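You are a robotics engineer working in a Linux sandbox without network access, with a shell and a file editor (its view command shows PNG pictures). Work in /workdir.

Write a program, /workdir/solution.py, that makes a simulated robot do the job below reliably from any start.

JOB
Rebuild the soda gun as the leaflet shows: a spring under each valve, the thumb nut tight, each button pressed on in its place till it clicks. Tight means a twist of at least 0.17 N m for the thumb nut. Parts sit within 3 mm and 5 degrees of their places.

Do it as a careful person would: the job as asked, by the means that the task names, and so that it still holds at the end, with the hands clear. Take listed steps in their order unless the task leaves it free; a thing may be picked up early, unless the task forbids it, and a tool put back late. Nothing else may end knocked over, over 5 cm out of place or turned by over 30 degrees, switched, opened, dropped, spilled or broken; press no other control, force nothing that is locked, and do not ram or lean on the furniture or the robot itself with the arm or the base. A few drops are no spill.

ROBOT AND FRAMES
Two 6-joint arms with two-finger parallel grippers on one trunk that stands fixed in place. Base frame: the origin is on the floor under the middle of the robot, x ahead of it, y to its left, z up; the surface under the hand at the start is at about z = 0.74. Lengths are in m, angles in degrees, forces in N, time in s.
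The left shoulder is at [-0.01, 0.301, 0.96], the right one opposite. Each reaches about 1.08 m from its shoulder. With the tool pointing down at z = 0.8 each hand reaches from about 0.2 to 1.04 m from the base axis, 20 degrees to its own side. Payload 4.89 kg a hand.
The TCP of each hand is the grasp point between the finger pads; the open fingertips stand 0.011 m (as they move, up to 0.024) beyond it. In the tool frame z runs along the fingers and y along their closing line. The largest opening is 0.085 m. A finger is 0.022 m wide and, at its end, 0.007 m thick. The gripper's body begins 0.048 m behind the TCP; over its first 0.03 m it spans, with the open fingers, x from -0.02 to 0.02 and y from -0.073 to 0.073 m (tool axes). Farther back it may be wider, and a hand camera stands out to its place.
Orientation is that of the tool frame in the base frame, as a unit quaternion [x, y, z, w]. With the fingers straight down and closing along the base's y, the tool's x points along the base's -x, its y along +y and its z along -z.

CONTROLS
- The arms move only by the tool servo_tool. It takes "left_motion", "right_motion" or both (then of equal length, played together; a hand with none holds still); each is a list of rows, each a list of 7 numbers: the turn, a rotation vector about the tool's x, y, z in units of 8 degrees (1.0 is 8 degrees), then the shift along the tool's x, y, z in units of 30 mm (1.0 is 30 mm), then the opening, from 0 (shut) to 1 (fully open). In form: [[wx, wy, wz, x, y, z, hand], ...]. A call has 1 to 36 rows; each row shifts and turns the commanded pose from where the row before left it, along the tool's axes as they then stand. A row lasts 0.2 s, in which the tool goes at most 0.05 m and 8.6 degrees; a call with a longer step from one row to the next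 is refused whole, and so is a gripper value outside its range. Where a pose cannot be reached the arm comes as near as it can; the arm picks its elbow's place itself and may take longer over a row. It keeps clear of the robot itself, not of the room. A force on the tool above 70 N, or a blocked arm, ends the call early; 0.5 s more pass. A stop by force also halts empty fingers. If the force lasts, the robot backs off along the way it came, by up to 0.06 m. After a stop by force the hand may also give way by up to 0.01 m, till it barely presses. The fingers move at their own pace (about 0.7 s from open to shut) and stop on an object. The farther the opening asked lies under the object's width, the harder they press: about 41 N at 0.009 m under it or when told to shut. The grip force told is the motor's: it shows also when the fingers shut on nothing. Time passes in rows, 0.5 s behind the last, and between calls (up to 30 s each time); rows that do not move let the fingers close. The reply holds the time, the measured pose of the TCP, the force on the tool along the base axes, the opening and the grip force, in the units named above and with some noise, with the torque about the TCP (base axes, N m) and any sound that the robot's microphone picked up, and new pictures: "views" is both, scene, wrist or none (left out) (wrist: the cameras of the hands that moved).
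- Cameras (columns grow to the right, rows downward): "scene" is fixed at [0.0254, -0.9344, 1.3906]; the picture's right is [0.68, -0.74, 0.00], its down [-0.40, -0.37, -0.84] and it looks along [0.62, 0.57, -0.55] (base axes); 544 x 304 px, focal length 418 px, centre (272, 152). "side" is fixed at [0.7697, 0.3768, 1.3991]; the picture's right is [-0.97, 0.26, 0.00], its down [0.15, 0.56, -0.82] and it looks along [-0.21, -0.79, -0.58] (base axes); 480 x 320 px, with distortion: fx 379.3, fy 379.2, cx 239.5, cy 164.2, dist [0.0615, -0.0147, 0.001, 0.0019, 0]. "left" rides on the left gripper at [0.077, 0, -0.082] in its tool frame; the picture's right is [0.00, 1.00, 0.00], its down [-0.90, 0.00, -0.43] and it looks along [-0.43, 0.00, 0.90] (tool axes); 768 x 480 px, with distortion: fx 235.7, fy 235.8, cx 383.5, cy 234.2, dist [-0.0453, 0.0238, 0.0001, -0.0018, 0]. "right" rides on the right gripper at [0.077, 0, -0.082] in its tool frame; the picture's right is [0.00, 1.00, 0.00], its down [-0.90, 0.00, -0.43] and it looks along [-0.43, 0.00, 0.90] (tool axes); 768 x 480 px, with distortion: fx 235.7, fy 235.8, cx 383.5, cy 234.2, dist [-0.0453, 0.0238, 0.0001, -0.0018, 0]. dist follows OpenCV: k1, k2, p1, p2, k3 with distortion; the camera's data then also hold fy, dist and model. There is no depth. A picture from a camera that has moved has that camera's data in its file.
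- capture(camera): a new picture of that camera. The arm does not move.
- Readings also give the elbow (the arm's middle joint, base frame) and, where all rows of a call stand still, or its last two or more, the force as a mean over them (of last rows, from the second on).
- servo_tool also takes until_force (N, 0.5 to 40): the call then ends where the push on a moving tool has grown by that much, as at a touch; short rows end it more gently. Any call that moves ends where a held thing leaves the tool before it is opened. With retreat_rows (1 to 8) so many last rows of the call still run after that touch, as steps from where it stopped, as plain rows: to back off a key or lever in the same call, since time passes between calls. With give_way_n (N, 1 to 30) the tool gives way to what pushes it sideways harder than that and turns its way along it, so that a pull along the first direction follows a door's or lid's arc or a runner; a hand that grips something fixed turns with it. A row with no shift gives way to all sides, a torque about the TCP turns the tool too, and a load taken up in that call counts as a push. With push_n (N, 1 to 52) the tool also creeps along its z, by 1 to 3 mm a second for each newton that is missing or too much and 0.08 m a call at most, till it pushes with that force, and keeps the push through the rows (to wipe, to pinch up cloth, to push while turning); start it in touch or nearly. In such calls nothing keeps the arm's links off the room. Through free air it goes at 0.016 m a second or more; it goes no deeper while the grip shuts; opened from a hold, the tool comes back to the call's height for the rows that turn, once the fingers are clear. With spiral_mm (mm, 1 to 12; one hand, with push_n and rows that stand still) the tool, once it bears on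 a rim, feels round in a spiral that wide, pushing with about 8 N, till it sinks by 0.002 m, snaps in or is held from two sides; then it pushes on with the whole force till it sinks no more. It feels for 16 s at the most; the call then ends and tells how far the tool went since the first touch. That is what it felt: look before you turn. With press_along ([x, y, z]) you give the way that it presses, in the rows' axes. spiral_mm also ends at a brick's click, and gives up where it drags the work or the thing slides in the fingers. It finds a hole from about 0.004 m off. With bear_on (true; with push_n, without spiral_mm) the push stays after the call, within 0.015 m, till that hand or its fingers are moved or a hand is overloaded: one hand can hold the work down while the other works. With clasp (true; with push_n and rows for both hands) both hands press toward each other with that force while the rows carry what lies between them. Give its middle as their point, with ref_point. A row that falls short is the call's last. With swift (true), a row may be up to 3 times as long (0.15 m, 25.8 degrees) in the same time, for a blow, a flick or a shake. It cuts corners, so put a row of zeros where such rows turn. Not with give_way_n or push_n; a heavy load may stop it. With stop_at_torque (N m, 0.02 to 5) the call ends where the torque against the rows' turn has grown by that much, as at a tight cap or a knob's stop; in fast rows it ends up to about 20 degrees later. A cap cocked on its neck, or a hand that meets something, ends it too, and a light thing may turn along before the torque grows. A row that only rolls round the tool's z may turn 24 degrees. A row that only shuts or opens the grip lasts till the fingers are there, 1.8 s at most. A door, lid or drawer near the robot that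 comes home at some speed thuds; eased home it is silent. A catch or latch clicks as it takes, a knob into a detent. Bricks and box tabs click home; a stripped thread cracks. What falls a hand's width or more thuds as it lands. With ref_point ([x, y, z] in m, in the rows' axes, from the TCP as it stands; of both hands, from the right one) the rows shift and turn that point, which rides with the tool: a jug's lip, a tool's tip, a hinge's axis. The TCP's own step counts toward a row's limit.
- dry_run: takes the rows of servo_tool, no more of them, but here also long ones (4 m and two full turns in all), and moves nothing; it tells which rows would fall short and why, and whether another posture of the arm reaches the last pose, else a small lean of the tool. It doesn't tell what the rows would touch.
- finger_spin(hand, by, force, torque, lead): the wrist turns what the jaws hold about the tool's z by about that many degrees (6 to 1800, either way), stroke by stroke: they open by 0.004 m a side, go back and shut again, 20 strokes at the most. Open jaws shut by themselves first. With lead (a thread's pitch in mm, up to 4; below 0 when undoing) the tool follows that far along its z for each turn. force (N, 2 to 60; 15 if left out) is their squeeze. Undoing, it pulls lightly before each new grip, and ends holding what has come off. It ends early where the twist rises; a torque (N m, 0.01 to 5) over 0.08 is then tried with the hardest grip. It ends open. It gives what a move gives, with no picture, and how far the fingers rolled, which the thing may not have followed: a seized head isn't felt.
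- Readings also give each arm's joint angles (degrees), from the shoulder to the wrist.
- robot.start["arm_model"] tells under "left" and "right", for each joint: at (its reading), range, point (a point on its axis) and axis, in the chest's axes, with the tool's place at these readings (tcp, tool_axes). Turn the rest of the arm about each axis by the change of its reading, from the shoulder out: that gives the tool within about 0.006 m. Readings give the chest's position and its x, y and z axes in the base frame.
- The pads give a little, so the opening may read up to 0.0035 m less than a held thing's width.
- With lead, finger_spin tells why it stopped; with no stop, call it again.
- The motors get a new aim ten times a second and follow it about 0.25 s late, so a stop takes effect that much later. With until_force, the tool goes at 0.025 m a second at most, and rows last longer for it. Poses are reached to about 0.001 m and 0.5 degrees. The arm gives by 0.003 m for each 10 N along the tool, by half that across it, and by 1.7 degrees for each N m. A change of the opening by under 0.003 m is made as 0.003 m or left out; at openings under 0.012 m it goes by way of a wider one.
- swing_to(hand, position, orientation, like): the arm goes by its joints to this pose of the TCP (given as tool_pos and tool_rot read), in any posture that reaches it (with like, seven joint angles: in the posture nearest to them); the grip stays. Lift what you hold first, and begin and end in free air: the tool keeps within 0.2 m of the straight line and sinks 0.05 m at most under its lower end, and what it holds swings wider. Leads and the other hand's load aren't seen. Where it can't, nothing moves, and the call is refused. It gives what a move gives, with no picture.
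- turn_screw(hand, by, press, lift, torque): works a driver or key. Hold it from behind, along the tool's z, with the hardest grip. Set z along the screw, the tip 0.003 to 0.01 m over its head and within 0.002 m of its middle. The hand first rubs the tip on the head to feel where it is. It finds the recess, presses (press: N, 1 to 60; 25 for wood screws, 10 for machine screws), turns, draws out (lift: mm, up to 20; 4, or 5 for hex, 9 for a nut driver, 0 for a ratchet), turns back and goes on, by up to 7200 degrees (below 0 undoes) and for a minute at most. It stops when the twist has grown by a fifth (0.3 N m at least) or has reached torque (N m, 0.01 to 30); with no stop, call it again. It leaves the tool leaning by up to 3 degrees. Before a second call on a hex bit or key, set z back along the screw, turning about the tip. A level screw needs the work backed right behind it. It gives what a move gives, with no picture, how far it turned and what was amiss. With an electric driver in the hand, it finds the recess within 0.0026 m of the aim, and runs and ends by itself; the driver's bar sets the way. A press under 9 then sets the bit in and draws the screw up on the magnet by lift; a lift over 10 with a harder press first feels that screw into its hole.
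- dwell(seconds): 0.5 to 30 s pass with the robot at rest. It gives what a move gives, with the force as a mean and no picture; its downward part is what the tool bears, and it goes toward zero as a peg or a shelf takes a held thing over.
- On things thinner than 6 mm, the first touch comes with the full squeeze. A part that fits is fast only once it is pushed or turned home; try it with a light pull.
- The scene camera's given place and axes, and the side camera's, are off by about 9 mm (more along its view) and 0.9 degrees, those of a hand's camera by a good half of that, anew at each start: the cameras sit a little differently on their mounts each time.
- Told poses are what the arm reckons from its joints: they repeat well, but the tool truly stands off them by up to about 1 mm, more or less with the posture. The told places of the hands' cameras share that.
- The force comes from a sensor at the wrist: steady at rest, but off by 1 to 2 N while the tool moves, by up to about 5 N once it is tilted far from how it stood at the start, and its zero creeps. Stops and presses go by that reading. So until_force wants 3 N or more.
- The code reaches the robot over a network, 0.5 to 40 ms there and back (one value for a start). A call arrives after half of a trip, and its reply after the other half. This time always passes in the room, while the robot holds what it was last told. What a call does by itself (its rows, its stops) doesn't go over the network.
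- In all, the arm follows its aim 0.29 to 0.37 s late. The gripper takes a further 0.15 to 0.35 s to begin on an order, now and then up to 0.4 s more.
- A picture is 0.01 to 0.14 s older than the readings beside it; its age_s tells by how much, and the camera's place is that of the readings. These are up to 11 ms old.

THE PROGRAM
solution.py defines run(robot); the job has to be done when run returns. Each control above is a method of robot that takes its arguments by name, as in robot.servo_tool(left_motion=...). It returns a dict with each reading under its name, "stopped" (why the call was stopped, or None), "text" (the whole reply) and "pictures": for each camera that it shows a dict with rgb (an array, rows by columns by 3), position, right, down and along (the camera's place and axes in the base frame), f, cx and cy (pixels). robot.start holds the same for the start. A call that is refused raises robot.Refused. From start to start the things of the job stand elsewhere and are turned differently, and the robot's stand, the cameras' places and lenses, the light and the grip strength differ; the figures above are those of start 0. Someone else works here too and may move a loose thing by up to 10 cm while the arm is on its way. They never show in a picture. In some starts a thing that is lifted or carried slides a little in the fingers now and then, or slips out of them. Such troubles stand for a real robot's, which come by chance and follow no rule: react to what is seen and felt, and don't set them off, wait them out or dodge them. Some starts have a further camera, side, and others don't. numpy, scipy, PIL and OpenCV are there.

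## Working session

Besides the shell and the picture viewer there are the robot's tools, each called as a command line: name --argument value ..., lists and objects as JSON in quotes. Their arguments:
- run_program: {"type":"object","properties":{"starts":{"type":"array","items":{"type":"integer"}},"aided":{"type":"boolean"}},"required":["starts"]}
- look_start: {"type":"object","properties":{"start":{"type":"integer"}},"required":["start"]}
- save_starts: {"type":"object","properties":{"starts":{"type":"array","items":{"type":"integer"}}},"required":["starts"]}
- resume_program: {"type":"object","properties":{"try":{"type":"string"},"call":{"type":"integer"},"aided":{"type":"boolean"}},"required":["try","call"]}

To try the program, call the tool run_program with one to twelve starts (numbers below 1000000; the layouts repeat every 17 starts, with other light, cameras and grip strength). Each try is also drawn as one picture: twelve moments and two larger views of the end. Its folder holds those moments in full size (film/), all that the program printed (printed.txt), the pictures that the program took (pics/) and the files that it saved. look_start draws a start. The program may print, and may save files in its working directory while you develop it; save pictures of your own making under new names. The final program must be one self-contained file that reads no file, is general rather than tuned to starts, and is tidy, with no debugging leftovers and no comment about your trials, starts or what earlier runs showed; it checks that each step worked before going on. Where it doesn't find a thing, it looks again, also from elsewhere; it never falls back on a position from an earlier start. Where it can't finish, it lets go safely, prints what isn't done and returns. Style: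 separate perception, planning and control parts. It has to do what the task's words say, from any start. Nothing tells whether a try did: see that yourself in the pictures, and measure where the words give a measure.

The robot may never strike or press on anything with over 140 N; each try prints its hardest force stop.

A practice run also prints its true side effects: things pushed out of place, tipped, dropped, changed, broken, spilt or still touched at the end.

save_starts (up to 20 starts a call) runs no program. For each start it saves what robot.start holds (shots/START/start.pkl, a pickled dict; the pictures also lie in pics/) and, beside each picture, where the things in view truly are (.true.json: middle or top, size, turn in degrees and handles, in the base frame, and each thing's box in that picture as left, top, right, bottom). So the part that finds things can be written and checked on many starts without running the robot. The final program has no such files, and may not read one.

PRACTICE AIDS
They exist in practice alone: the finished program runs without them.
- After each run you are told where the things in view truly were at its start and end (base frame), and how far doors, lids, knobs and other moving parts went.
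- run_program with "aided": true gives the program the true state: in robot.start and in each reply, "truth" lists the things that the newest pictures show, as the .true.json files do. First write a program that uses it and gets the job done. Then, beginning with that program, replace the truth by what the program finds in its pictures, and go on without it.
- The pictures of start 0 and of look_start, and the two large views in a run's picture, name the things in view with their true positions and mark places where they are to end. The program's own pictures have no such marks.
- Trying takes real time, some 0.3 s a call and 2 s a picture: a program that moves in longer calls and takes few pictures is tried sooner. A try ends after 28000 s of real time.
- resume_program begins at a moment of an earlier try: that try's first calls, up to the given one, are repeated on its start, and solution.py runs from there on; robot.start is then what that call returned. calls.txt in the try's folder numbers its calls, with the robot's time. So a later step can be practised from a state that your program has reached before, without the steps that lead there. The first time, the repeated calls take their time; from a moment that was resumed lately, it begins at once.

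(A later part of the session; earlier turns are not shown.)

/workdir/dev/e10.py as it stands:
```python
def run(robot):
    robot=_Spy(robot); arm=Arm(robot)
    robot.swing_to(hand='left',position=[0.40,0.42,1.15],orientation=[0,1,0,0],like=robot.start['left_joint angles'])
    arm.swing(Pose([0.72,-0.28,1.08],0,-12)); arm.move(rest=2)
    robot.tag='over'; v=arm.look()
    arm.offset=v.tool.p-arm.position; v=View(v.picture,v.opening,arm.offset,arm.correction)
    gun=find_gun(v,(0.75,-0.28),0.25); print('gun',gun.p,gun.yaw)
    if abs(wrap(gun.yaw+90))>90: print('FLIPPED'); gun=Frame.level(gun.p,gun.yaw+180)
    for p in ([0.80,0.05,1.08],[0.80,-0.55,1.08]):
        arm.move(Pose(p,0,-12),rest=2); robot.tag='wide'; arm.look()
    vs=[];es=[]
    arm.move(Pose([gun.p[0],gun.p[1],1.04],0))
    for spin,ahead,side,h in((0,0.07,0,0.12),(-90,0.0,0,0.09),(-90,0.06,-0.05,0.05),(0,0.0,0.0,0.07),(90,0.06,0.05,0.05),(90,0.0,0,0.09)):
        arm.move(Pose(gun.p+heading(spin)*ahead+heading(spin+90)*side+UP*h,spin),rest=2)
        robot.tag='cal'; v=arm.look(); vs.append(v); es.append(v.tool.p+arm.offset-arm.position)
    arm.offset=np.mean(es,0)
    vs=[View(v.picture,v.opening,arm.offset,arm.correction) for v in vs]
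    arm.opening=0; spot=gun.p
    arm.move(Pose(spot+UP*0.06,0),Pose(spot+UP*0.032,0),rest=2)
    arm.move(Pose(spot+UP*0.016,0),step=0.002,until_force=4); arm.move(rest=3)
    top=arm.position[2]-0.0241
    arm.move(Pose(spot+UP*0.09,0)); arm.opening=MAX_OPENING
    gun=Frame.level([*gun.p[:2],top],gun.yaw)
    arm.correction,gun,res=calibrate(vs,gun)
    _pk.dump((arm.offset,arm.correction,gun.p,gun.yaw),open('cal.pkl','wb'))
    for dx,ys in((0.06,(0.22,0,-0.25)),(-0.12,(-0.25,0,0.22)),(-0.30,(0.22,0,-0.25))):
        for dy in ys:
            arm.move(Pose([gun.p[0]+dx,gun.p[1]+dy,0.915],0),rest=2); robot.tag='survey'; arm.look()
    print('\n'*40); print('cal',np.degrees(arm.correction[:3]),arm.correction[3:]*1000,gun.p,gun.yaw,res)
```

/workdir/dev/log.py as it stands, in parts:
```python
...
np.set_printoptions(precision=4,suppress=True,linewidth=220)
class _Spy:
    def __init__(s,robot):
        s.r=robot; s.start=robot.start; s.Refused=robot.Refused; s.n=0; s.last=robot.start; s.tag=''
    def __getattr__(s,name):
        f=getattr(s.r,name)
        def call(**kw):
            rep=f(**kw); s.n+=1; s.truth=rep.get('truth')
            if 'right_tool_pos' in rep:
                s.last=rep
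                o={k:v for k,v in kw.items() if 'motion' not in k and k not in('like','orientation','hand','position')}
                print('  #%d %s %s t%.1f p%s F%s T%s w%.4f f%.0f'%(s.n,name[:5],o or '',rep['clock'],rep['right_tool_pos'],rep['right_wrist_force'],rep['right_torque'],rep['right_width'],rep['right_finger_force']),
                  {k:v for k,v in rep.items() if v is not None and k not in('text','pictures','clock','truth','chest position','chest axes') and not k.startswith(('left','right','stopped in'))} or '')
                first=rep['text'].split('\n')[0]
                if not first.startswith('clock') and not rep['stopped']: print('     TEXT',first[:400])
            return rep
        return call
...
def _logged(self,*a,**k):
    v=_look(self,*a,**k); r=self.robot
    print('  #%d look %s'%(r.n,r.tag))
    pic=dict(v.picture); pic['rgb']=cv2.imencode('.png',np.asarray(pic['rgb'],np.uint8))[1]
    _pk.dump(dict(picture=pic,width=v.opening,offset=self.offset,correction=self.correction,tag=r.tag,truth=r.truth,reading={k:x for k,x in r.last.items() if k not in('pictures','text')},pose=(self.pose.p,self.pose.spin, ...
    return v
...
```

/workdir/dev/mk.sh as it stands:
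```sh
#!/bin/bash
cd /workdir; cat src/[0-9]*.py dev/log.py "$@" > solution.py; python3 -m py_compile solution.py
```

run_program --starts '[1020,1021,1022,1023,1024,1025]' --aided true

```text
start 1020: the program ran to its end; ended at 61 s after 43 calls; force stops 0; side effects: none; picture: runs/013_start1020/film.png
truly, at the start (base frame, m): valve spring middle [0.536, -0.489, 0.748], turned -18.0 degrees; valve spool middle [0.441, -0.15, 0.754], turned -104.0 degrees; valve spring middle [0.614, -0.198, 0.748], turned -177.0 degrees; valve spool middle [0.629, -0.163, 0.754], turned 110.0 degrees; valve spring middle [0.561, -0.626, 0.748], turned 109.0 degrees; valve spool middle [0.582, -0.085, 0.754], turned -86.0 degrees; valve spring middle [0.717, -0.53, 0.748], turned -118.0 degrees; valve spool middle [0.739, -0.176, 0.754], turned -38.0 degrees; valve spring middle [0.484, -0.487, 0.748], turned -38.0 degrees; valve spool middle [0.704, -0.178, 0.746], turned 178.0 degrees; valve spring middle [0.756, -0.531, 0.748], turned 31.0 degrees; valve spool middle [0.615, -0.126, 0.754], turned 86.0 degrees; button plate middle [0.719, -0.11, 0.756], turned 5.0 degrees; thumb nut middle [0.764, -0.657, 0.748], turned 96.0 degrees; white push button middle [0.398, -0.498, 0.747], turned -150.0 degrees; yellow push button middle [0.569, -0.452, 0.747], turned 4.0 degrees
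truly, at the end (base frame, m): valve spring middle [0.536, -0.489, 0.748], turned -18.0 degrees; valve spool middle [0.441, -0.15, 0.754], turned -104.0 degrees; valve spring middle [0.614, -0.198, 0.748], turned -177.0 degrees; valve spool middle [0.629, -0.163, 0.754], turned 110.0 degrees; valve spring middle [0.561, -0.626, 0.748], turned 109.0 degrees; valve spool middle [0.582, -0.085, 0.754], turned -86.0 degrees; valve spring middle [0.717, -0.53, 0.748], turned -118.0 degrees; valve spool middle [0.739, -0.176, 0.754], turned -38.0 degrees; valve spring middle [0.484, -0.487, 0.748], turned -38.0 degrees; valve spool middle [0.704, -0.178, 0.746], turned 178.0 degrees; valve spring middle [0.756, -0.531, 0.748], turned 31.0 degrees; valve spool middle [0.615, -0.126, 0.754], turned 86.0 degrees; button plate middle [0.719, -0.11, 0.756], turned 5.0 degrees; thumb nut middle [0.764, -0.657, 0.748], turned 96.0 degrees; white push button middle [0.398, -0.498, 0.747], turned -150.0 degrees; yellow push button middle [0.569, -0.452, 0.747], turned 4.0 degrees
-0.2709, 1.0408] F[0.0, -0.1, 0.5] T[0.01, -0.01, 0.0] w0.0851 f0 
  #10 servo  t17.3 p[0.7567, -0.2711, 0.9451] F[0.1, -0.1, 0.0] T[0.01, 0.02, 0.0] w0.0851 f0 
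  #11 look cal
  #12 servo  t20.8 p[0.6867, -0.271, 0.9158] F[0.5, 0.4, 0.7] T[-0.04, 0.07, -0.01] w0.0851 f0 
  #13 look cal
  #14 servo  t22.6 p[0.6362, -0.3314, 0.8753] F[0.0, 0.1, 0.2] T[0.0, 0.02, 0.01] w0.0851 f0 
  #15 look cal
  #16 servo  t26.1 p[0.6863, -0.2715, 0.8956] F[-0.7, -0.1, -0.1] T[0.0, -0.09, -0.01] w0.0851 f0 
  #17 look cal
  #18 servo  t29.7 p[0.6364, -0.2116, 0.8756] F[0.4, 0.0, 0.1] T[0.0, 0.05, 0.0] w0.0851 f0 
  #19 look cal
  #20 servo  t31.4 p[0.6862, -0.272, 0.915] F[-0.1, 0.5, -0.1] T[-0.07, -0.01, -0.01] w0.0851 f0 
  #21 look cal
  #22 servo  t35.3 p[0.6863, -0.2716, 0.8571] F[-0.1, 0.6, 0.4] T[-0.08, -0.01, 0.0] w0.0000 f19 
  #23 servo {'until_force': 4} t37.2 p[0.6862, -0.2717, 0.8497] F[0.3, 0.1, 0.1] T[0.0, -0.03, 0.0] w0.0000 f13 {'stopped': "stopped in row 7 (right hand): the force on the tool changed by as much as was asked; the commanded pose now lies on the row's line, as far along as the tool got"}
  #24 servo  t38.5 p[0.6862, -0.2717, 0.8497] F[-0.2, 0.3, 0.1] T[-0.04, -0.03, 0.0] w0.0000 f14 
  #25 servo  t39.5 p[0.6862, -0.2716, 0.915] F[-0.4, 0.6, -0.1] T[-0.08, -0.05, -0.02] w0.0000 f18 
  #26 servo  t42.3 p[0.7498, -0.0489, 0.9149] F[-0.3, 0.0, 0.0] T[0.02, -0.06, 0.0] w0.0851 f0 
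  #27 look survey
  #28 servo  t44.6 p[0.75, -0.2697, 0.9147] F[0.2, 0.6, -0.2] T[-0.07, 0.03, 0.0] w0.0851 f0 
  #29 look survey
  #30 servo  t47.2 p[0.7498, -0.5191, 0.9143] F[0.1, 0.6, 0.3] T[-0.08, 0.01, 0.0] w0.0851 f0 
  #31 look survey
  #32 servo  t49.3 p[0.5702, -0.5189, 0.9148] F[0.1, 0.4, 0.6] T[-0.04, 0.02, 0.01] w0.0851 f0 
  #33 look survey
  #34 servo  t51.9 p[0.5705, -0.2688, 0.9147] F[0.0, 0.1, 0.0] T[0.0, -0.01, 0.0] w0.0851 f0 
  #35 look survey
  #36 servo  t54.2 p[0.5703, -0.0489, 0.9147] F[0.0, 0.0, 0.3] T[0.01, -0.03, 0.0] w0.0851 f0 
  #37 look survey
  #38 servo  t56.3 p[0.39, -0.049, 0.9149] F[0.3, 0.2, 0.1] T[-0.02, 0.04, -0.01] w0.0851 f0 
  #39 look survey
  #40 servo  t58.7 p[0.3901, -0.2687, 0.9147] F[0.1, 0.0, -0.4] T[-0.01, 0.02, 0.0] w0.0851 f0 
  #41 look survey
  #42 servo  t61.2 p[0.3897, -0.519, 0.9148] F[-0.1, 0.7, -0.5] T[-0.09, -0.01, -0.02] w0.0851 f0 
  #43 look survey









































cal [-0.1788 -0.2743  0.2447] [ 3.1957 -0.0856  4.6914] [ 0.69   -0.2692  0.8256] -90.05455108807081 0.12374809790187816

start 1021: the program ran to its end; ended at 60 s after 43 calls; force stops 0; side effects: none; picture: runs/013_start1021/film.png
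truly, at the start (base frame, m): valve spring middle [0.616, -0.325, 0.748], turned -36.0 degrees; valve spool middle [0.661, -0.132, 0.746], turned 2.0 degrees; valve spring middle [0.635, -0.464, 0.748], turned -28.0 degrees; valve spool middle [0.584, -0.39, 0.754], turned 82.0 degrees; valve spring middle [0.542, 0.0, 0.748], turned 131.0 degrees; valve spool middle [0.465, -0.365, 0.754], turned 30.0 degrees; valve spring middle [0.424, -0.296, 0.748], turned -11.0 degrees; valve spool middle [0.607, -0.259, 0.754], turned 53.0 degrees; valve spring middle [0.621, -0.165, 0.748], turned 83.0 degrees; valve spool middle [0.557, -0.033, 0.754], turned -25.0 degrees; valve spring middle [0.63, -0.131, 0.748], turned 76.0 degrees; valve spool middle [0.703, -0.489, 0.754], turned 106.0 degrees; button plate middle [0.69, -0.065, 0.756], turned 0.0 degrees; thumb nut middle [0.342, -0.318, 0.748], turned -65.0 degrees; white push button middle [0.427, -0.224, 0.747], turned -171.0 degrees; yellow push button middle [0.605, -0.039, 0.747], turned 165.0 degrees
truly, at the end (base frame, m): valve spring middle [0.616, -0.325, 0.748], turned -36.0 degrees; valve spool middle [0.661, -0.132, 0.746], turned 2.0 degrees; valve spring middle [0.635, -0.464, 0.748], turned -28.0 degrees; valve spool middle [0.584, -0.39, 0.754], turned 82.0 degrees; valve spring middle [0.542, 0.0, 0.748], turned 131.0 degrees; valve spool middle [0.465, -0.365, 0.754], turned 30.0 degrees; valve spring middle [0.424, -0.296, 0.748], turned -11.0 degrees; valve spool middle [0.607, -0.259, 0.754], turned 53.0 degrees; valve spring middle [0.621, -0.165, 0.748], turned 83.0 degrees; valve spool middle [0.557, -0.033, 0.754], turned -25.0 degrees; valve spring middle [0.63, -0.131, 0.748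], turned 76.0 degrees; valve spool middle [0.703, -0.489, 0.754], turned 106.0 degrees; button plate middle [0.69, -0.065, 0.756], turned 0.0 degrees; thumb nut middle [0.342, -0.318, 0.748], turned -65.0 degrees; white push button middle [0.427, -0.224, 0.747], turned -171.0 degrees; yellow push button middle [0.605, -0.039, 0.747], turned 165.0 degrees
, -0.2156, 1.0404] F[0.4, -0.6, 0.1] T[0.09, 0.05, 0.0] w0.0853 f0 
  #10 servo  t17.6 p[0.7647, -0.2153, 0.9449] F[0.3, 0.0, 0.0] T[0.0, 0.05, 0.01] w0.0853 f0 
  #11 look cal
  #12 servo  t21.1 p[0.6947, -0.2162, 0.9155] F[0.2, -0.3, 0.6] T[0.05, 0.03, 0.0] w0.0853 f0 
  #13 look cal
  #14 servo  t22.7 p[0.6445, -0.2756, 0.8753] F[0.4, 0.0, 0.4] T[0.01, 0.06, 0.01] w0.0853 f0 
  #15 look cal
  #16 servo  t26.2 p[0.6945, -0.2157, 0.8953] F[-0.7, 0.3, 0.2] T[-0.04, -0.1, 0.01] w0.0853 f0 
  #17 look cal
  #18 servo  t29.7 p[0.6444, -0.1556, 0.8758] F[0.3, -0.5, 0.5] T[0.08, 0.03, 0.01] w0.0853 f0 
  #19 look cal
  #20 servo  t31.4 p[0.6946, -0.2162, 0.9154] F[-1.0, 0.5, 0.1] T[-0.07, -0.13, 0.0] w0.0853 f0 
  #21 look cal
  #22 servo  t35.2 p[0.6948, -0.216, 0.8573] F[0.6, 0.2, 0.6] T[-0.03, 0.07, 0.0] w0.0000 f23 
  #23 servo {'until_force': 4} t36.8 p[0.6949, -0.2159, 0.8499] F[-0.5, -0.1, 0.5] T[0.03, -0.03, 0.01] w0.0000 f23 {'stopped': "stopped in row 6 (right hand): the force on the tool changed by as much as was asked; the commanded pose now lies on the row's line, as far along as the tool got"}
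  #24 servo  t38.0 p[0.6949, -0.2159, 0.8499] F[-0.1, -0.2, 0.4] T[0.03, -0.01, 0.01] w0.0000 f23 
  #25 servo  t39.0 p[0.6946, -0.216, 0.9154] F[0.1, -0.3, -0.2] T[0.04, 0.02, -0.01] w0.0000 f23 
  #26 servo  t41.6 p[0.7499, 0.0021, 0.9146] F[0.0, -0.1, -0.6] T[0.02, -0.01, 0.01] w0.0853 f0 
  #27 look survey
  #28 servo  t43.9 p[0.7504, -0.2182, 0.9151] F[-0.2, 0.0, 0.5] T[0.0, -0.03, 0.0] w0.0853 f0 
  #29 look survey
  #30 servo  t46.4 p[0.7502, -0.4684, 0.9151] F[-0.5, 0.2, 0.3] T[-0.02, -0.06, 0.0] w0.0853 f0 
  #31 look survey
  #32 servo  t48.4 p[0.5704, -0.4683, 0.9146] F[0.0, -0.1, 0.4] T[0.03, 0.0, 0.0] w0.0853 f0 
  #33 look survey
  #34 servo  t50.9 p[0.5707, -0.2183, 0.9147] F[-0.4, 0.1, 0.4] T[-0.02, -0.07, 0.01] w0.0853 f0 
  #35 look survey
  #36 servo  t53.2 p[0.5701, 0.0018, 0.9149] F[0.0, 0.3, -0.2] T[-0.04, -0.02, 0.0] w0.0853 f0 
  #37 look survey
  #38 servo  t55.3 p[0.3902, 0.0013, 0.9148] F[0.2, 0.1, 0.5] T[-0.01, 0.04, 0.0] w0.0853 f0 
  #39 look survey
  #40 servo  t57.5 p[0.3903, -0.2181, 0.9146] F[0.2, 1.1, 0.2] T[-0.14, 0.03, 0.01] w0.0853 f0 
  #41 look survey
  #42 servo  t60.0 p[0.3895, -0.4681, 0.9149] F[0.2, 0.0, 0.4] T[-0.02, 0.03, 0.0] w0.0853 f0 
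  #43 look survey









































cal [0.3426 0.3212 0.1061] [-3.5601 -2.3765  0.2509] [ 0.6904 -0.2187  0.8258] -89.93412702318216 0.07539705675021137

start 1022: the program ran to its end; ended at 61 s after 43 calls; force stops 0; side effects: none; picture: runs/013_start1022/film.png
truly, at the start (base frame, m): valve spring middle [0.86, -0.068, 0.748], turned 126.0 degrees; valve spool middle [0.604, 0.0, 0.754], turned -68.0 degrees; valve spring middle [0.454, -0.175, 0.748], turned -74.0 degrees; valve spring middle [0.656, -0.181, 0.748], turned -153.0 degrees; valve spool middle [0.645, -0.454, 0.754], turned -165.0 degrees; valve spring middle [0.932, -0.071, 0.748], turned -63.0 degrees; valve spool middle [0.68, -0.237, 0.754], turned 129.0 degrees; valve spring middle [0.684, -0.615, 0.748], turned 81.0 degrees; valve spool middle [0.402, -0.105, 0.754], turned -165.0 degrees; valve spring middle [0.713, -0.484, 0.748], turned 32.0 degrees; valve spool middle [0.65, -0.515, 0.754], turned 15.0 degrees; button plate middle [0.729, -0.057, 0.756], turned 4.0 degrees; thumb nut middle [0.513, -0.248, 0.748], turned -5.0 degrees; white push button middle [0.568, -0.419, 0.747], turned 127.0 degrees; yellow push button middle [0.585, -0.501, 0.747], turned -91.0 degrees; red push button middle [0.402, -0.337, 0.747], turned -25.0 degrees
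truly, at the end (base frame, m): valve spring middle [0.86, -0.068, 0.748], turned 126.0 degrees; valve spool middle [0.604, 0.0, 0.754], turned -68.0 degrees; valve spring middle [0.454, -0.175, 0.748], turned -74.0 degrees; valve spring middle [0.656, -0.181, 0.748], turned -153.0 degrees; valve spool middle [0.645, -0.454, 0.754], turned -165.0 degrees; valve spool middle [0.68, -0.237, 0.754], turned 129.0 degrees; valve spring middle [0.684, -0.615, 0.748], turned 81.0 degrees; valve spool middle [0.402, -0.105, 0.754], turned -165.0 degrees; valve spring middle [0.713, -0.484, 0.748], turned 32.0 degrees; valve spool middle [0.65, -0.515, 0.754], turned 15.0 degrees; button plate middle [0.729, -0.057, 0.756], turned 4.0 degrees; thumb nut middle [0.513, -0.248, 0.748], turned -5.0 degrees; white push button middle [0.568, -0.419, 0.747], turned 127.0 degrees; yellow push button middle [0.585, -0.501, 0.747], turned -91.0 degrees; red push button middle [0.402, -0.337, 0.747], turned -25.0 degrees; blue push button middle [0.817, -0.428, 0.747], turned 44.0 degrees
.1696, 1.0407] F[0.4, -0.6, -0.5] T[0.09, 0.07, -0.01] w0.0852 f0 
  #10 servo  t17.0 p[0.8068, -0.17, 0.9448] F[-0.4, -0.1, 0.3] T[0.0, -0.03, 0.01] w0.0852 f0 
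  #11 look cal
  #12 servo  t20.5 p[0.7371, -0.1694, 0.9159] F[0.8, -0.5, -0.3] T[0.08, 0.12, 0.0] w0.0852 f0 
  #13 look cal
  #14 servo  t22.3 p[0.6867, -0.2298, 0.8753] F[0.5, 0.1, 0.0] T[-0.01, 0.09, 0.0] w0.0852 f0 
  #15 look cal
  #16 servo  t25.9 p[0.7372, -0.1698, 0.8959] F[-0.1, -0.1, 0.1] T[0.01, -0.02, -0.01] w0.0852 f0 
  #17 look cal
  #18 servo  t29.4 p[0.6878, -0.11, 0.8756] F[1.0, -0.5, 0.1] T[0.08, 0.14, 0.0] w0.0852 f0 
  #19 look cal
  #20 servo  t31.2 p[0.7372, -0.1702, 0.9154] F[-0.2, -0.6, -0.3] T[0.08, -0.02, -0.01] w0.0852 f0 
  #21 look cal
  #22 servo  t35.1 p[0.737, -0.1697, 0.8572] F[0.0, -0.8, -0.5] T[0.11, 0.0, 0.0] w0.0000 f24 
  #23 servo {'until_force': 4} t37.0 p[0.7371, -0.17, 0.8498] F[1.1, 0.5, -0.1] T[-0.06, 0.11, 0.02] w0.0000 f29 {'stopped': "stopped in row 7 (right hand): the force on the tool changed by as much as was asked; the commanded pose now lies on the row's line, as far along as the tool got"}
  #24 servo  t38.3 p[0.7371, -0.17, 0.8498] F[0.8, 0.4, -0.5] T[-0.04, 0.13, 0.02] w0.0000 f24 
  #25 servo  t39.4 p[0.7369, -0.1698, 0.9147] F[-0.1, 0.0, -0.8] T[0.01, 0.01, -0.02] w0.0000 f23 
  #26 servo  t42.2 p[0.7989, 0.0508, 0.9152] F[-0.1, -1.0, -0.6] T[0.15, -0.01, -0.01] w0.0852 f0 
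  #27 look survey
  #28 servo  t44.6 p[0.7994, -0.1695, 0.915] F[0.1, -0.3, -0.4] T[0.05, 0.05, -0.01] w0.0852 f0 
  #29 look survey
  #30 servo  t47.2 p[0.8001, -0.4197, 0.9148] F[0.3, 0.0, 1.2] T[0.0, 0.06, -0.01] w0.0852 f0 
  #31 look survey
  #32 servo  t49.3 p[0.6192, -0.419, 0.9148] F[0.4, 0.0, -0.8] T[0.0, 0.07, -0.01] w0.0852 f0 
  #33 look survey
  #34 servo  t51.9 p[0.6201, -0.1688, 0.9145] F[0.6, -0.3, -0.7] T[0.04, 0.09, -0.01] w0.0852 f0 
  #35 look survey
  #36 servo  t54.3 p[0.6195, 0.0507, 0.915] F[0.4, 0.0, 0.1] T[0.02, 0.06, -0.01] w0.0852 f0 
  #37 look survey
  #38 servo  t56.4 p[0.4396, 0.0509, 0.9147] F[1.3, -0.6, -0.5] T[0.1, 0.18, -0.01] w0.0852 f0 
  #39 look survey
  #40 servo  t58.8 p[0.4395, -0.169, 0.9143] F[0.7, 0.0, -0.7] T[0.0, 0.13, 0.0] w0.0852 f0 
  #41 look survey
  #42 servo  t61.4 p[0.4393, -0.4188, 0.915] F[-0.2, -0.8, -0.4] T[0.12, 0.0, 0.0] w0.0852 f0 
  #43 look survey









































cal [ 0.2897  0.2544 -0.1698] [-2.4489  6.5752 -5.8559] [ 0.74   -0.1688  0.8257] -89.9566302832805 0.12335556978724894

start 1023: the program ran to its end; ended at 60 s after 43 calls; force stops 0; side effects: none; picture: runs/013_start1023/film.png
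truly, at the start (base frame, m): valve spring middle [0.574, -0.05, 0.748], turned -26.0 degrees; valve spool middle [0.767, -0.406, 0.754], turned -161.0 degrees; valve spring middle [0.788, -0.344, 0.748], turned 113.0 degrees; valve spool middle [0.481, -0.059, 0.754], turned 46.0 degrees; valve spring middle [0.655, -0.069, 0.748], turned 14.0 degrees; valve spool middle [0.602, -0.318, 0.754], turned -68.0 degrees; valve spring middle [0.439, -0.294, 0.748], turned -68.0 degrees; valve spool middle [0.723, -0.543, 0.754], turned 27.0 degrees; valve spring middle [0.407, -0.208, 0.748], turned -64.0 degrees; valve spool middle [0.396, -0.259, 0.754], turned 138.0 degrees; valve spring middle [0.569, -0.46, 0.748], turned -74.0 degrees; valve spool middle [0.776, -0.22, 0.754], turned 112.0 degrees; button plate middle [0.698, -0.151, 0.756], turned 7.0 degrees; thumb nut middle [0.759, -0.451, 0.748], turned 54.0 degrees; white push button middle [0.513, -0.426, 0.747], turned 53.0 degrees; yellow push button middle [0.459, -0.405, 0.747], turned -6.0 degrees
truly, at the end (base frame, m): valve spring middle [0.574, -0.05, 0.748], turned -26.0 degrees; valve spool middle [0.767, -0.406, 0.754], turned -161.0 degrees; valve spring middle [0.788, -0.344, 0.748], turned 113.0 degrees; valve spool middle [0.481, -0.059, 0.754], turned 46.0 degrees; valve spring middle [0.655, -0.069, 0.748], turned 14.0 degrees; valve spool middle [0.602, -0.318, 0.754], turned -68.0 degrees; valve spring middle [0.439, -0.294, 0.748], turned -68.0 degrees; valve spool middle [0.723, -0.543, 0.754], turned 27.0 degrees; valve spring middle [0.407, -0.208, 0.748], turned -64.0 degrees; valve spool middle [0.396, -0.259, 0.754], turned 138.0 degrees; valve spring middle [0.569, -0.46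, 0.748], turned -74.0 degrees; valve spool middle [0.776, -0.22, 0.754], turned 112.0 degrees; button plate middle [0.698, -0.151, 0.756], turned 7.0 degrees; thumb nut middle [0.759, -0.451, 0.748], turned 54.0 degrees; white push button middle [0.513, -0.426, 0.747], turned 53.0 degrees; yellow push button middle [0.459, -0.405, 0.747], turned -6.0 degrees
, -0.2696, 1.0407] F[0.0, -0.1, 0.2] T[0.03, 0.0, 0.0] w0.0853 f0 
  #10 servo  t16.3 p[0.7594, -0.2695, 0.9455] F[0.2, 0.4, -0.1] T[-0.06, 0.01, 0.01] w0.0853 f0 
  #11 look cal
  #12 servo  t19.9 p[0.6894, -0.2702, 0.9154] F[0.6, 0.4, 0.4] T[-0.05, 0.08, 0.02] w0.0853 f0 
  #13 look cal
  #14 servo  t21.6 p[0.6396, -0.3295, 0.8756] F[0.6, 0.3, 0.2] T[-0.05, 0.1, 0.01] w0.0853 f0 
  #15 look cal
  #16 servo  t25.1 p[0.6892, -0.2698, 0.8961] F[0.3, -0.1, -0.3] T[0.0, 0.03, 0.01] w0.0853 f0 
  #17 look cal
  #18 servo  t28.7 p[0.6392, -0.2101, 0.8752] F[0.2, 0.3, 0.1] T[-0.04, 0.03, 0.01] w0.0853 f0 
  #19 look cal
  #20 servo  t30.4 p[0.6896, -0.2703, 0.9155] F[-0.1, 0.3, -0.3] T[-0.05, -0.01, 0.01] w0.0853 f0 
  #21 look cal
  #22 servo  t34.3 p[0.6895, -0.2699, 0.8576] F[-0.1, 0.2, 0.0] T[-0.04, -0.02, 0.01] w0.0000 f30 
  #23 servo {'until_force': 4} t36.1 p[0.6895, -0.2697, 0.8495] F[0.1, 0.1, 1.0] T[0.0, 0.04, 0.02] w0.0000 f31 {'stopped': "stopped in row 6 (right hand): the force on the tool changed by as much as was asked; the commanded pose now lies on the row's line, as far along as the tool got"}
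  #24 servo  t37.3 p[0.6895, -0.2697, 0.8495] F[0.2, 0.1, 0.5] T[-0.02, 0.03, 0.02] w0.0000 f31 
  #25 servo  t38.4 p[0.6895, -0.2697, 0.9145] F[0.5, -0.1, -0.1] T[0.01, 0.06, 0.01] w0.0000 f31 
  #26 servo  t41.2 p[0.75, -0.0491, 0.9149] F[0.3, 0.0, 0.2] T[0.0, 0.02, 0.01] w0.0848 f0 
  #27 look survey
  #28 servo  t43.5 p[0.7502, -0.27, 0.9149] F[0.0, 0.4, -0.4] T[-0.06, 0.02, 0.02] w0.0848 f0 
  #29 look survey
  #30 servo  t46.0 p[0.7502, -0.5191, 0.9146] F[-0.2, 0.5, -0.3] T[-0.08, -0.01, 0.0] w0.0848 f0 
  #31 look survey
  #32 servo  t48.1 p[0.5701, -0.5189, 0.9149] F[1.1, -0.4, -0.3] T[0.06, 0.14, 0.02] w0.0848 f0 
  #33 look survey
  #34 servo  t50.7 p[0.5702, -0.2692, 0.9147] F[0.6, 0.2, -0.4] T[-0.04, 0.08, 0.0] w0.0848 f0 
  #35 look survey
  #36 servo  t53.0 p[0.5702, -0.049, 0.915] F[0.6, 0.2, 0.1] T[-0.04, 0.07, 0.01] w0.0848 f0 
  #37 look survey
  #38 servo  t55.1 p[0.3899, -0.0489, 0.9148] F[0.8, 0.2, 0.7] T[-0.02, 0.12, 0.02] w0.0848 f0 
  #39 look survey
  #40 servo  t57.5 p[0.3899, -0.2687, 0.9149] F[0.1, 0.3, 0.2] T[-0.04, 0.03, 0.01] w0.0848 f0 
  #41 look survey
  #42 servo  t60.0 p[0.3902, -0.519, 0.915] F[0.6, 0.3, -0.5] T[-0.04, 0.1, 0.0] w0.0848 f0 
  #43 look survey









































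cal [-0.0688  0.3396  0.2101] [-1.6513 -2.3543  3.5931] [ 0.6899 -0.269   0.8254] -89.93002139275747 0.12602302564589757

start 1024: the program ran to its end; ended at 61 s after 43 calls; force stops 0; side effects: none; picture: runs/013_start1024/film.png
truly, at the start (base frame, m): valve spring middle [0.687, -0.061, 0.748], turned 116.0 degrees; valve spool middle [0.532, -0.155, 0.754], turned 58.0 degrees; valve spring middle [0.842, -0.219, 0.748], turned -158.0 degrees; valve spool middle [0.797, -0.426, 0.754], turned -71.0 degrees; valve spring middle [0.666, 0.043, 0.748], turned -112.0 degrees; valve spool middle [0.444, -0.063, 0.754], turned 175.0 degrees; valve spool middle [0.585, -0.295, 0.762], turned 108.0 degrees; valve spring middle [0.505, -0.416, 0.748], turned 157.0 degrees; valve spool middle [0.846, -0.109, 0.754], turned 4.0 degrees; valve spring middle [0.539, 0.01, 0.748], turned 20.0 degrees; valve spool middle [0.842, -0.344, 0.754], turned 105.0 degrees; button plate middle [0.772, -0.009, 0.756], turned -4.0 degrees; thumb nut middle [0.575, -0.461, 0.748], turned 40.0 degrees; white push button middle [0.839, -0.296, 0.747], turned 20.0 degrees; yellow push button middle [0.429, -0.157, 0.747], turned 175.0 degrees; red push button middle [0.622, -0.401, 0.747], turned -150.0 degrees
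truly, at the end (base frame, m): valve spring middle [0.687, -0.061, 0.748], turned 116.0 degrees; valve spool middle [0.532, -0.155, 0.754], turned 58.0 degrees; valve spool middle [0.797, -0.426, 0.754], turned -71.0 degrees; valve spring middle [0.666, 0.043, 0.748], turned -112.0 degrees; valve spool middle [0.444, -0.063, 0.754], turned 175.0 degrees; valve spring middle [0.803, -0.336, 0.748], turned 140.0 degrees; valve spool middle [0.585, -0.295, 0.762], turned 108.0 degrees; valve spring middle [0.505, -0.416, 0.748], turned 157.0 degrees; valve spool middle [0.846, -0.109, 0.754], turned 4.0 degrees; valve spring middle [0.539, 0.01, 0.748], turned 20.0 degrees; valve spool middle [0.842, -0.344, 0.754], turned 105.0 degrees; button plate middle [0.772, -0.009, 0.756], turned -4.0 degrees; thumb nut middle [0.575, -0.461, 0.748], turned 40.0 degrees; white push button middle [0.839, -0.296, 0.747], turned 20.0 degrees; yellow push button middle [0.429, -0.157, 0.747], turned 175.0 degrees; red push button middle [0.622, -0.401, 0.747], turned -150.0 degrees
F[-0.4, -0.5, -0.7] T[0.08, -0.07, 0.0] w0.0851 f0 
  #10 servo  t16.5 p[0.8052, -0.1675, 0.9451] F[-0.8, -0.2, -0.1] T[0.01, -0.14, 0.0] w0.0851 f0 
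  #11 look cal
  #12 servo  t20.0 p[0.7348, -0.1674, 0.9155] F[0.4, -0.6, 0.8] T[0.09, 0.04, 0.0] w0.0851 f0 
  #13 look cal
  #14 servo  t21.8 p[0.6846, -0.2277, 0.8758] F[0.4, -0.2, -0.1] T[0.05, 0.05, 0.0] w0.0851 f0 
  #15 look cal
  #16 servo  t25.3 p[0.7348, -0.1674, 0.8957] F[-0.2, -1.1, -0.1] T[0.16, -0.07, 0.01] w0.0851 f0 
  #17 look cal
  #18 servo  t28.9 p[0.6851, -0.1079, 0.8752] F[0.3, -0.5, -0.3] T[0.07, 0.01, 0.01] w0.0851 f0 
  #19 look cal
  #20 servo  t30.6 p[0.7347, -0.1679, 0.9152] F[-0.1, 0.4, -0.3] T[-0.07, -0.02, -0.03] w0.0851 f0 
  #21 look cal
  #22 servo  t34.5 p[0.7351, -0.1681, 0.8574] F[-0.5, -0.3, 1.0] T[0.05, -0.1, 0.0] w0.0000 f19 
  #23 servo {'until_force': 4} t36.4 p[0.7353, -0.168, 0.8492] F[-0.6, 0.8, 1.4] T[-0.12, -0.11, -0.01] w0.0000 f20 {'stopped': "stopped in row 7 (right hand): the force on the tool changed by as much as was asked; the commanded pose now lies on the row's line, as far along as the tool got"}
  #24 servo  t37.7 p[0.7353, -0.168, 0.8493] F[-0.4, 0.9, 0.8] T[-0.12, -0.07, 0.0] w0.0000 f20 
  #25 servo  t38.8 p[0.7352, -0.1681, 0.9147] F[-0.3, 0.5, -1.5] T[-0.07, -0.05, -0.01] w0.0000 f20 
  #26 servo  t41.5 p[0.8003, 0.051, 0.9141] F[-0.2, -1.0, 0.3] T[0.14, -0.06, 0.0] w0.0851 f0 
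  #27 look survey
  #28 servo  t43.9 p[0.8, -0.1694, 0.9147] F[0.2, 0.4, 0.0] T[-0.06, 0.02, 0.0] w0.0851 f0 
  #29 look survey
  #30 servo  t46.4 p[0.8004, -0.4198, 0.9146] F[-0.2, 0.5, -0.3] T[-0.08, -0.02, 0.0] w0.0851 f0 
  #31 look survey
  #32 servo  t48.6 p[0.6205, -0.4194, 0.914] F[0.5, -0.5, -0.3] T[0.09, 0.05, -0.01] w0.0851 f0 
  #33 look survey
  #34 servo  t51.1 p[0.6202, -0.1697, 0.9143] F[-0.3, -0.1, 0.1] T[0.01, -0.06, -0.02] w0.0851 f0 
  #35 look survey
  #36 servo  t53.5 p[0.6205, 0.0509, 0.9147] F[-0.1, -0.4, 0.6] T[0.09, -0.04, 0.02] w0.0851 f0 
  #37 look survey
  #38 servo  t55.6 p[0.44, 0.0502, 0.9147] F[1.1, -0.3, 0.4] T[0.05, 0.15, 0.0] w0.0851 f0 
  #39 look survey
  #40 servo  t57.9 p[0.44, -0.1699, 0.9144] F[0.4, -0.3, 0.3] T[0.02, 0.05, 0.01] w0.0851 f0 
  #41 look survey
  #42 servo  t60.5 p[0.4404, -0.4192, 0.915] F[-0.5, 1.0, 0.1] T[-0.14, -0.07, 0.01] w0.0851 f0 
  #43 look survey









































cal [-0.1513  0.4979  0.1877] [-3.4822  2.4464  6.8167] [ 0.7406 -0.1698  0.8252] -90.14741138411416 0.17371953710169113

start 1025: the program ran to its end; ended at 58 s after 43 calls; force stops 0; side effects: none; picture: runs/013_start1025/film.png
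truly, at the start (base frame, m): valve spring middle [0.715, -0.115, 0.748], turned 137.0 degrees; valve spool middle [0.5, -0.267, 0.754], turned -75.0 degrees; valve spring middle [0.495, -0.169, 0.748], turned -39.0 degrees; valve spool middle [0.795, -0.491, 0.754], turned -174.0 degrees; valve spring middle [0.659, -0.036, 0.748], turned -133.0 degrees; valve spool middle [0.706, -0.386, 0.754], turned -110.0 degrees; valve spring middle [0.669, -0.481, 0.748], turned 97.0 degrees; valve spool middle [0.88, -0.185, 0.754], turned 175.0 degrees; valve spring middle [0.695, -0.422, 0.748], turned 59.0 degrees; valve spool middle [0.583, -0.374, 0.754], turned -104.0 degrees; valve spring middle [0.565, -0.136, 0.748], turned 131.0 degrees; valve spool middle [0.544, -0.503, 0.754], turned -51.0 degrees; button plate middle [0.835, -0.105, 0.756], turned -9.0 degrees; thumb nut middle [0.839, -0.526, 0.748], turned -138.0 degrees; white push button middle [0.881, -0.421, 0.747], turned -108.0 degrees; yellow push button middle [0.862, -0.263, 0.747], turned -24.0 degrees
truly, at the end (base frame, m): valve spring middle [0.715, -0.115, 0.748], turned 137.0 degrees; valve spool middle [0.5, -0.267, 0.754], turned -75.0 degrees; valve spring middle [0.495, -0.169, 0.748], turned -39.0 degrees; valve spool middle [0.795, -0.491, 0.754], turned -174.0 degrees; valve spring middle [0.659, -0.036, 0.748], turned -133.0 degrees; valve spool middle [0.706, -0.386, 0.754], turned -110.0 degrees; valve spring middle [0.669, -0.481, 0.748], turned 97.0 degrees; valve spool middle [0.88, -0.185, 0.754], turned 175.0 degrees; valve spring middle [0.695, -0.422, 0.748], turned 59.0 degrees; valve spool middle [0.583, -0.374, 0.754], turned -104.0 degrees; valve spring middle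 [0.565, -0.136, 0.748], turned 131.0 degrees; valve spool middle [0.544, -0.503, 0.754], turned -51.0 degrees; button plate middle [0.835, -0.105, 0.756], turned -9.0 degrees; thumb nut middle [0.839, -0.526, 0.748], turned -138.0 degrees; white push button middle [0.881, -0.421, 0.747], turned -108.0 degrees; yellow push button middle [0.862, -0.263, 0.747], turned -24.0 degrees
, -0.11, 0.02] w0.0851 f0 
  #10 servo  t15.8 p[0.8676, -0.2211, 0.9457] F[-1.4, -0.2, 0.0] T[0.04, -0.18, 0.02] w0.0851 f0 
  #11 look cal
  #12 servo  t19.2 p[0.7975, -0.2212, 0.9156] F[-0.5, 0.8, -0.6] T[-0.12, -0.05, 0.01] w0.0851 f0 
  #13 look cal
  #14 servo  t20.9 p[0.7471, -0.2817, 0.8756] F[-0.8, -0.1, -0.6] T[0.02, -0.08, 0.01] w0.0851 f0 
  #15 look cal
  #16 servo  t24.3 p[0.7975, -0.2214, 0.8956] F[-0.7, 0.2, -0.2] T[-0.04, -0.07, 0.01] w0.0851 f0 
  #17 look cal
  #18 servo  t27.8 p[0.7474, -0.1611, 0.8756] F[-0.8, -0.4, -0.8] T[0.07, -0.09, 0.01] w0.0851 f0 
  #19 look cal
  #20 servo  t29.4 p[0.7972, -0.2217, 0.9156] F[-0.8, -0.4, -0.9] T[0.06, -0.09, 0.01] w0.0851 f0 
  #21 look cal
  #22 servo  t33.2 p[0.7979, -0.2214, 0.8575] F[-0.4, -0.1, 0.1] T[0.01, -0.05, 0.02] w0.0000 f26 
  #23 servo {'until_force': 4} t34.9 p[0.7975, -0.2213, 0.8499] F[-0.3, 0.3, 0.9] T[-0.04, 0.0, 0.02] w0.0000 f26 {'stopped': "stopped in row 6 (right hand): the force on the tool changed by as much as was asked; the commanded pose now lies on the row's line, as far along as the tool got"}
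  #24 servo  t36.1 p[0.7975, -0.2213, 0.8499] F[-0.5, 0.3, 0.3] T[-0.04, -0.02, 0.01] w0.0000 f27 
  #25 servo  t37.1 p[0.7976, -0.2213, 0.9143] F[-1.0, -0.4, -0.6] T[0.05, -0.12, 0.0] w0.0000 f26 
  #26 servo  t39.8 p[0.8506, 0.0013, 0.915] F[-1.5, -0.3, 0.1] T[0.05, -0.19, 0.03] w0.0851 f0 
  #27 look survey
  #28 servo  t42.1 p[0.85, -0.2195, 0.9151] F[-1.6, 0.3, 0.3] T[-0.07, -0.19, 0.0] w0.0851 f0 
  #29 look survey
  #30 servo  t44.5 p[0.8502, -0.4694, 0.9149] F[-1.2, -0.1, -0.4] T[0.02, -0.15, -0.02] w0.0851 f0 
  #31 look survey
  #32 servo  t46.5 p[0.6702, -0.4694, 0.9148] F[-1.3, -0.7, -0.7] T[0.1, -0.16, 0.01] w0.0851 f0 
  #33 look survey
  #34 servo  t49.0 p[0.6704, -0.2193, 0.9149] F[-0.9, -0.5, 0.3] T[0.09, -0.11, 0.02] w0.0851 f0 
  #35 look survey
  #36 servo  t51.2 p[0.6699, 0.001, 0.9145] F[-0.5, -0.1, -0.2] T[0.02, -0.04, 0.02] w0.0851 f0 
  #37 look survey
  #38 servo  t53.3 p[0.4903, 0.0004, 0.9151] F[-1.0, -0.1, -0.2] T[0.02, -0.11, 0.0] w0.0851 f0 
  #39 look survey
  #40 servo  t55.5 p[0.4902, -0.2194, 0.9146] F[-1.1, 0.5, -0.9] T[-0.08, -0.11, 0.01] w0.0851 f0 
  #41 look survey
  #42 servo  t58.0 p[0.4898, -0.4697, 0.9148] F[-1.1, 1.0, -0.5] T[-0.12, -0.15, 0.02] w0.0851 f0 
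  #43 look survey









































cal [ 0.0086 -0.1089 -0.1838] [ 1.5336 -4.9923 -9.2085] [ 0.79   -0.22    0.8258] -90.04765295869036 0.1389177231730847
```

```bash
cd /workdir; python3 - <<'E'
s=open('dev/log.py').read()
s=s.replace("class _Spy:","""_logf=open('log.txt','a'); _print=print
def dlog(*a): _print(*a,file=_logf,flush=True)
def print(*a): dlog(*a); _print(*a)
class _Spy:""")
s=s.replace("                print('  #","                dlog('  #").replace(": print('     TEXT",": dlog('     TEXT").replace("    print('  #%d look","    dlog('  #%d look")
open('dev/log.py','w').write(s)
E
sed -i "s/print('\\\\n'\*40); //; s/; print('gun',gun.p,gun.yaw)//" dev/e10.py; dev/mk.sh dev/e10.py; tail -3 solution.py
```

```text
        for dy in ys:
            arm.move(Pose([gun.p[0]+dx,gun.p[1]+dy,0.915],0),rest=2); robot.tag='survey'; arm.look()
    print('cal',np.degrees(arm.correction[:3]),arm.correction[3:]*1000,gun.p,gun.yaw,res)
```

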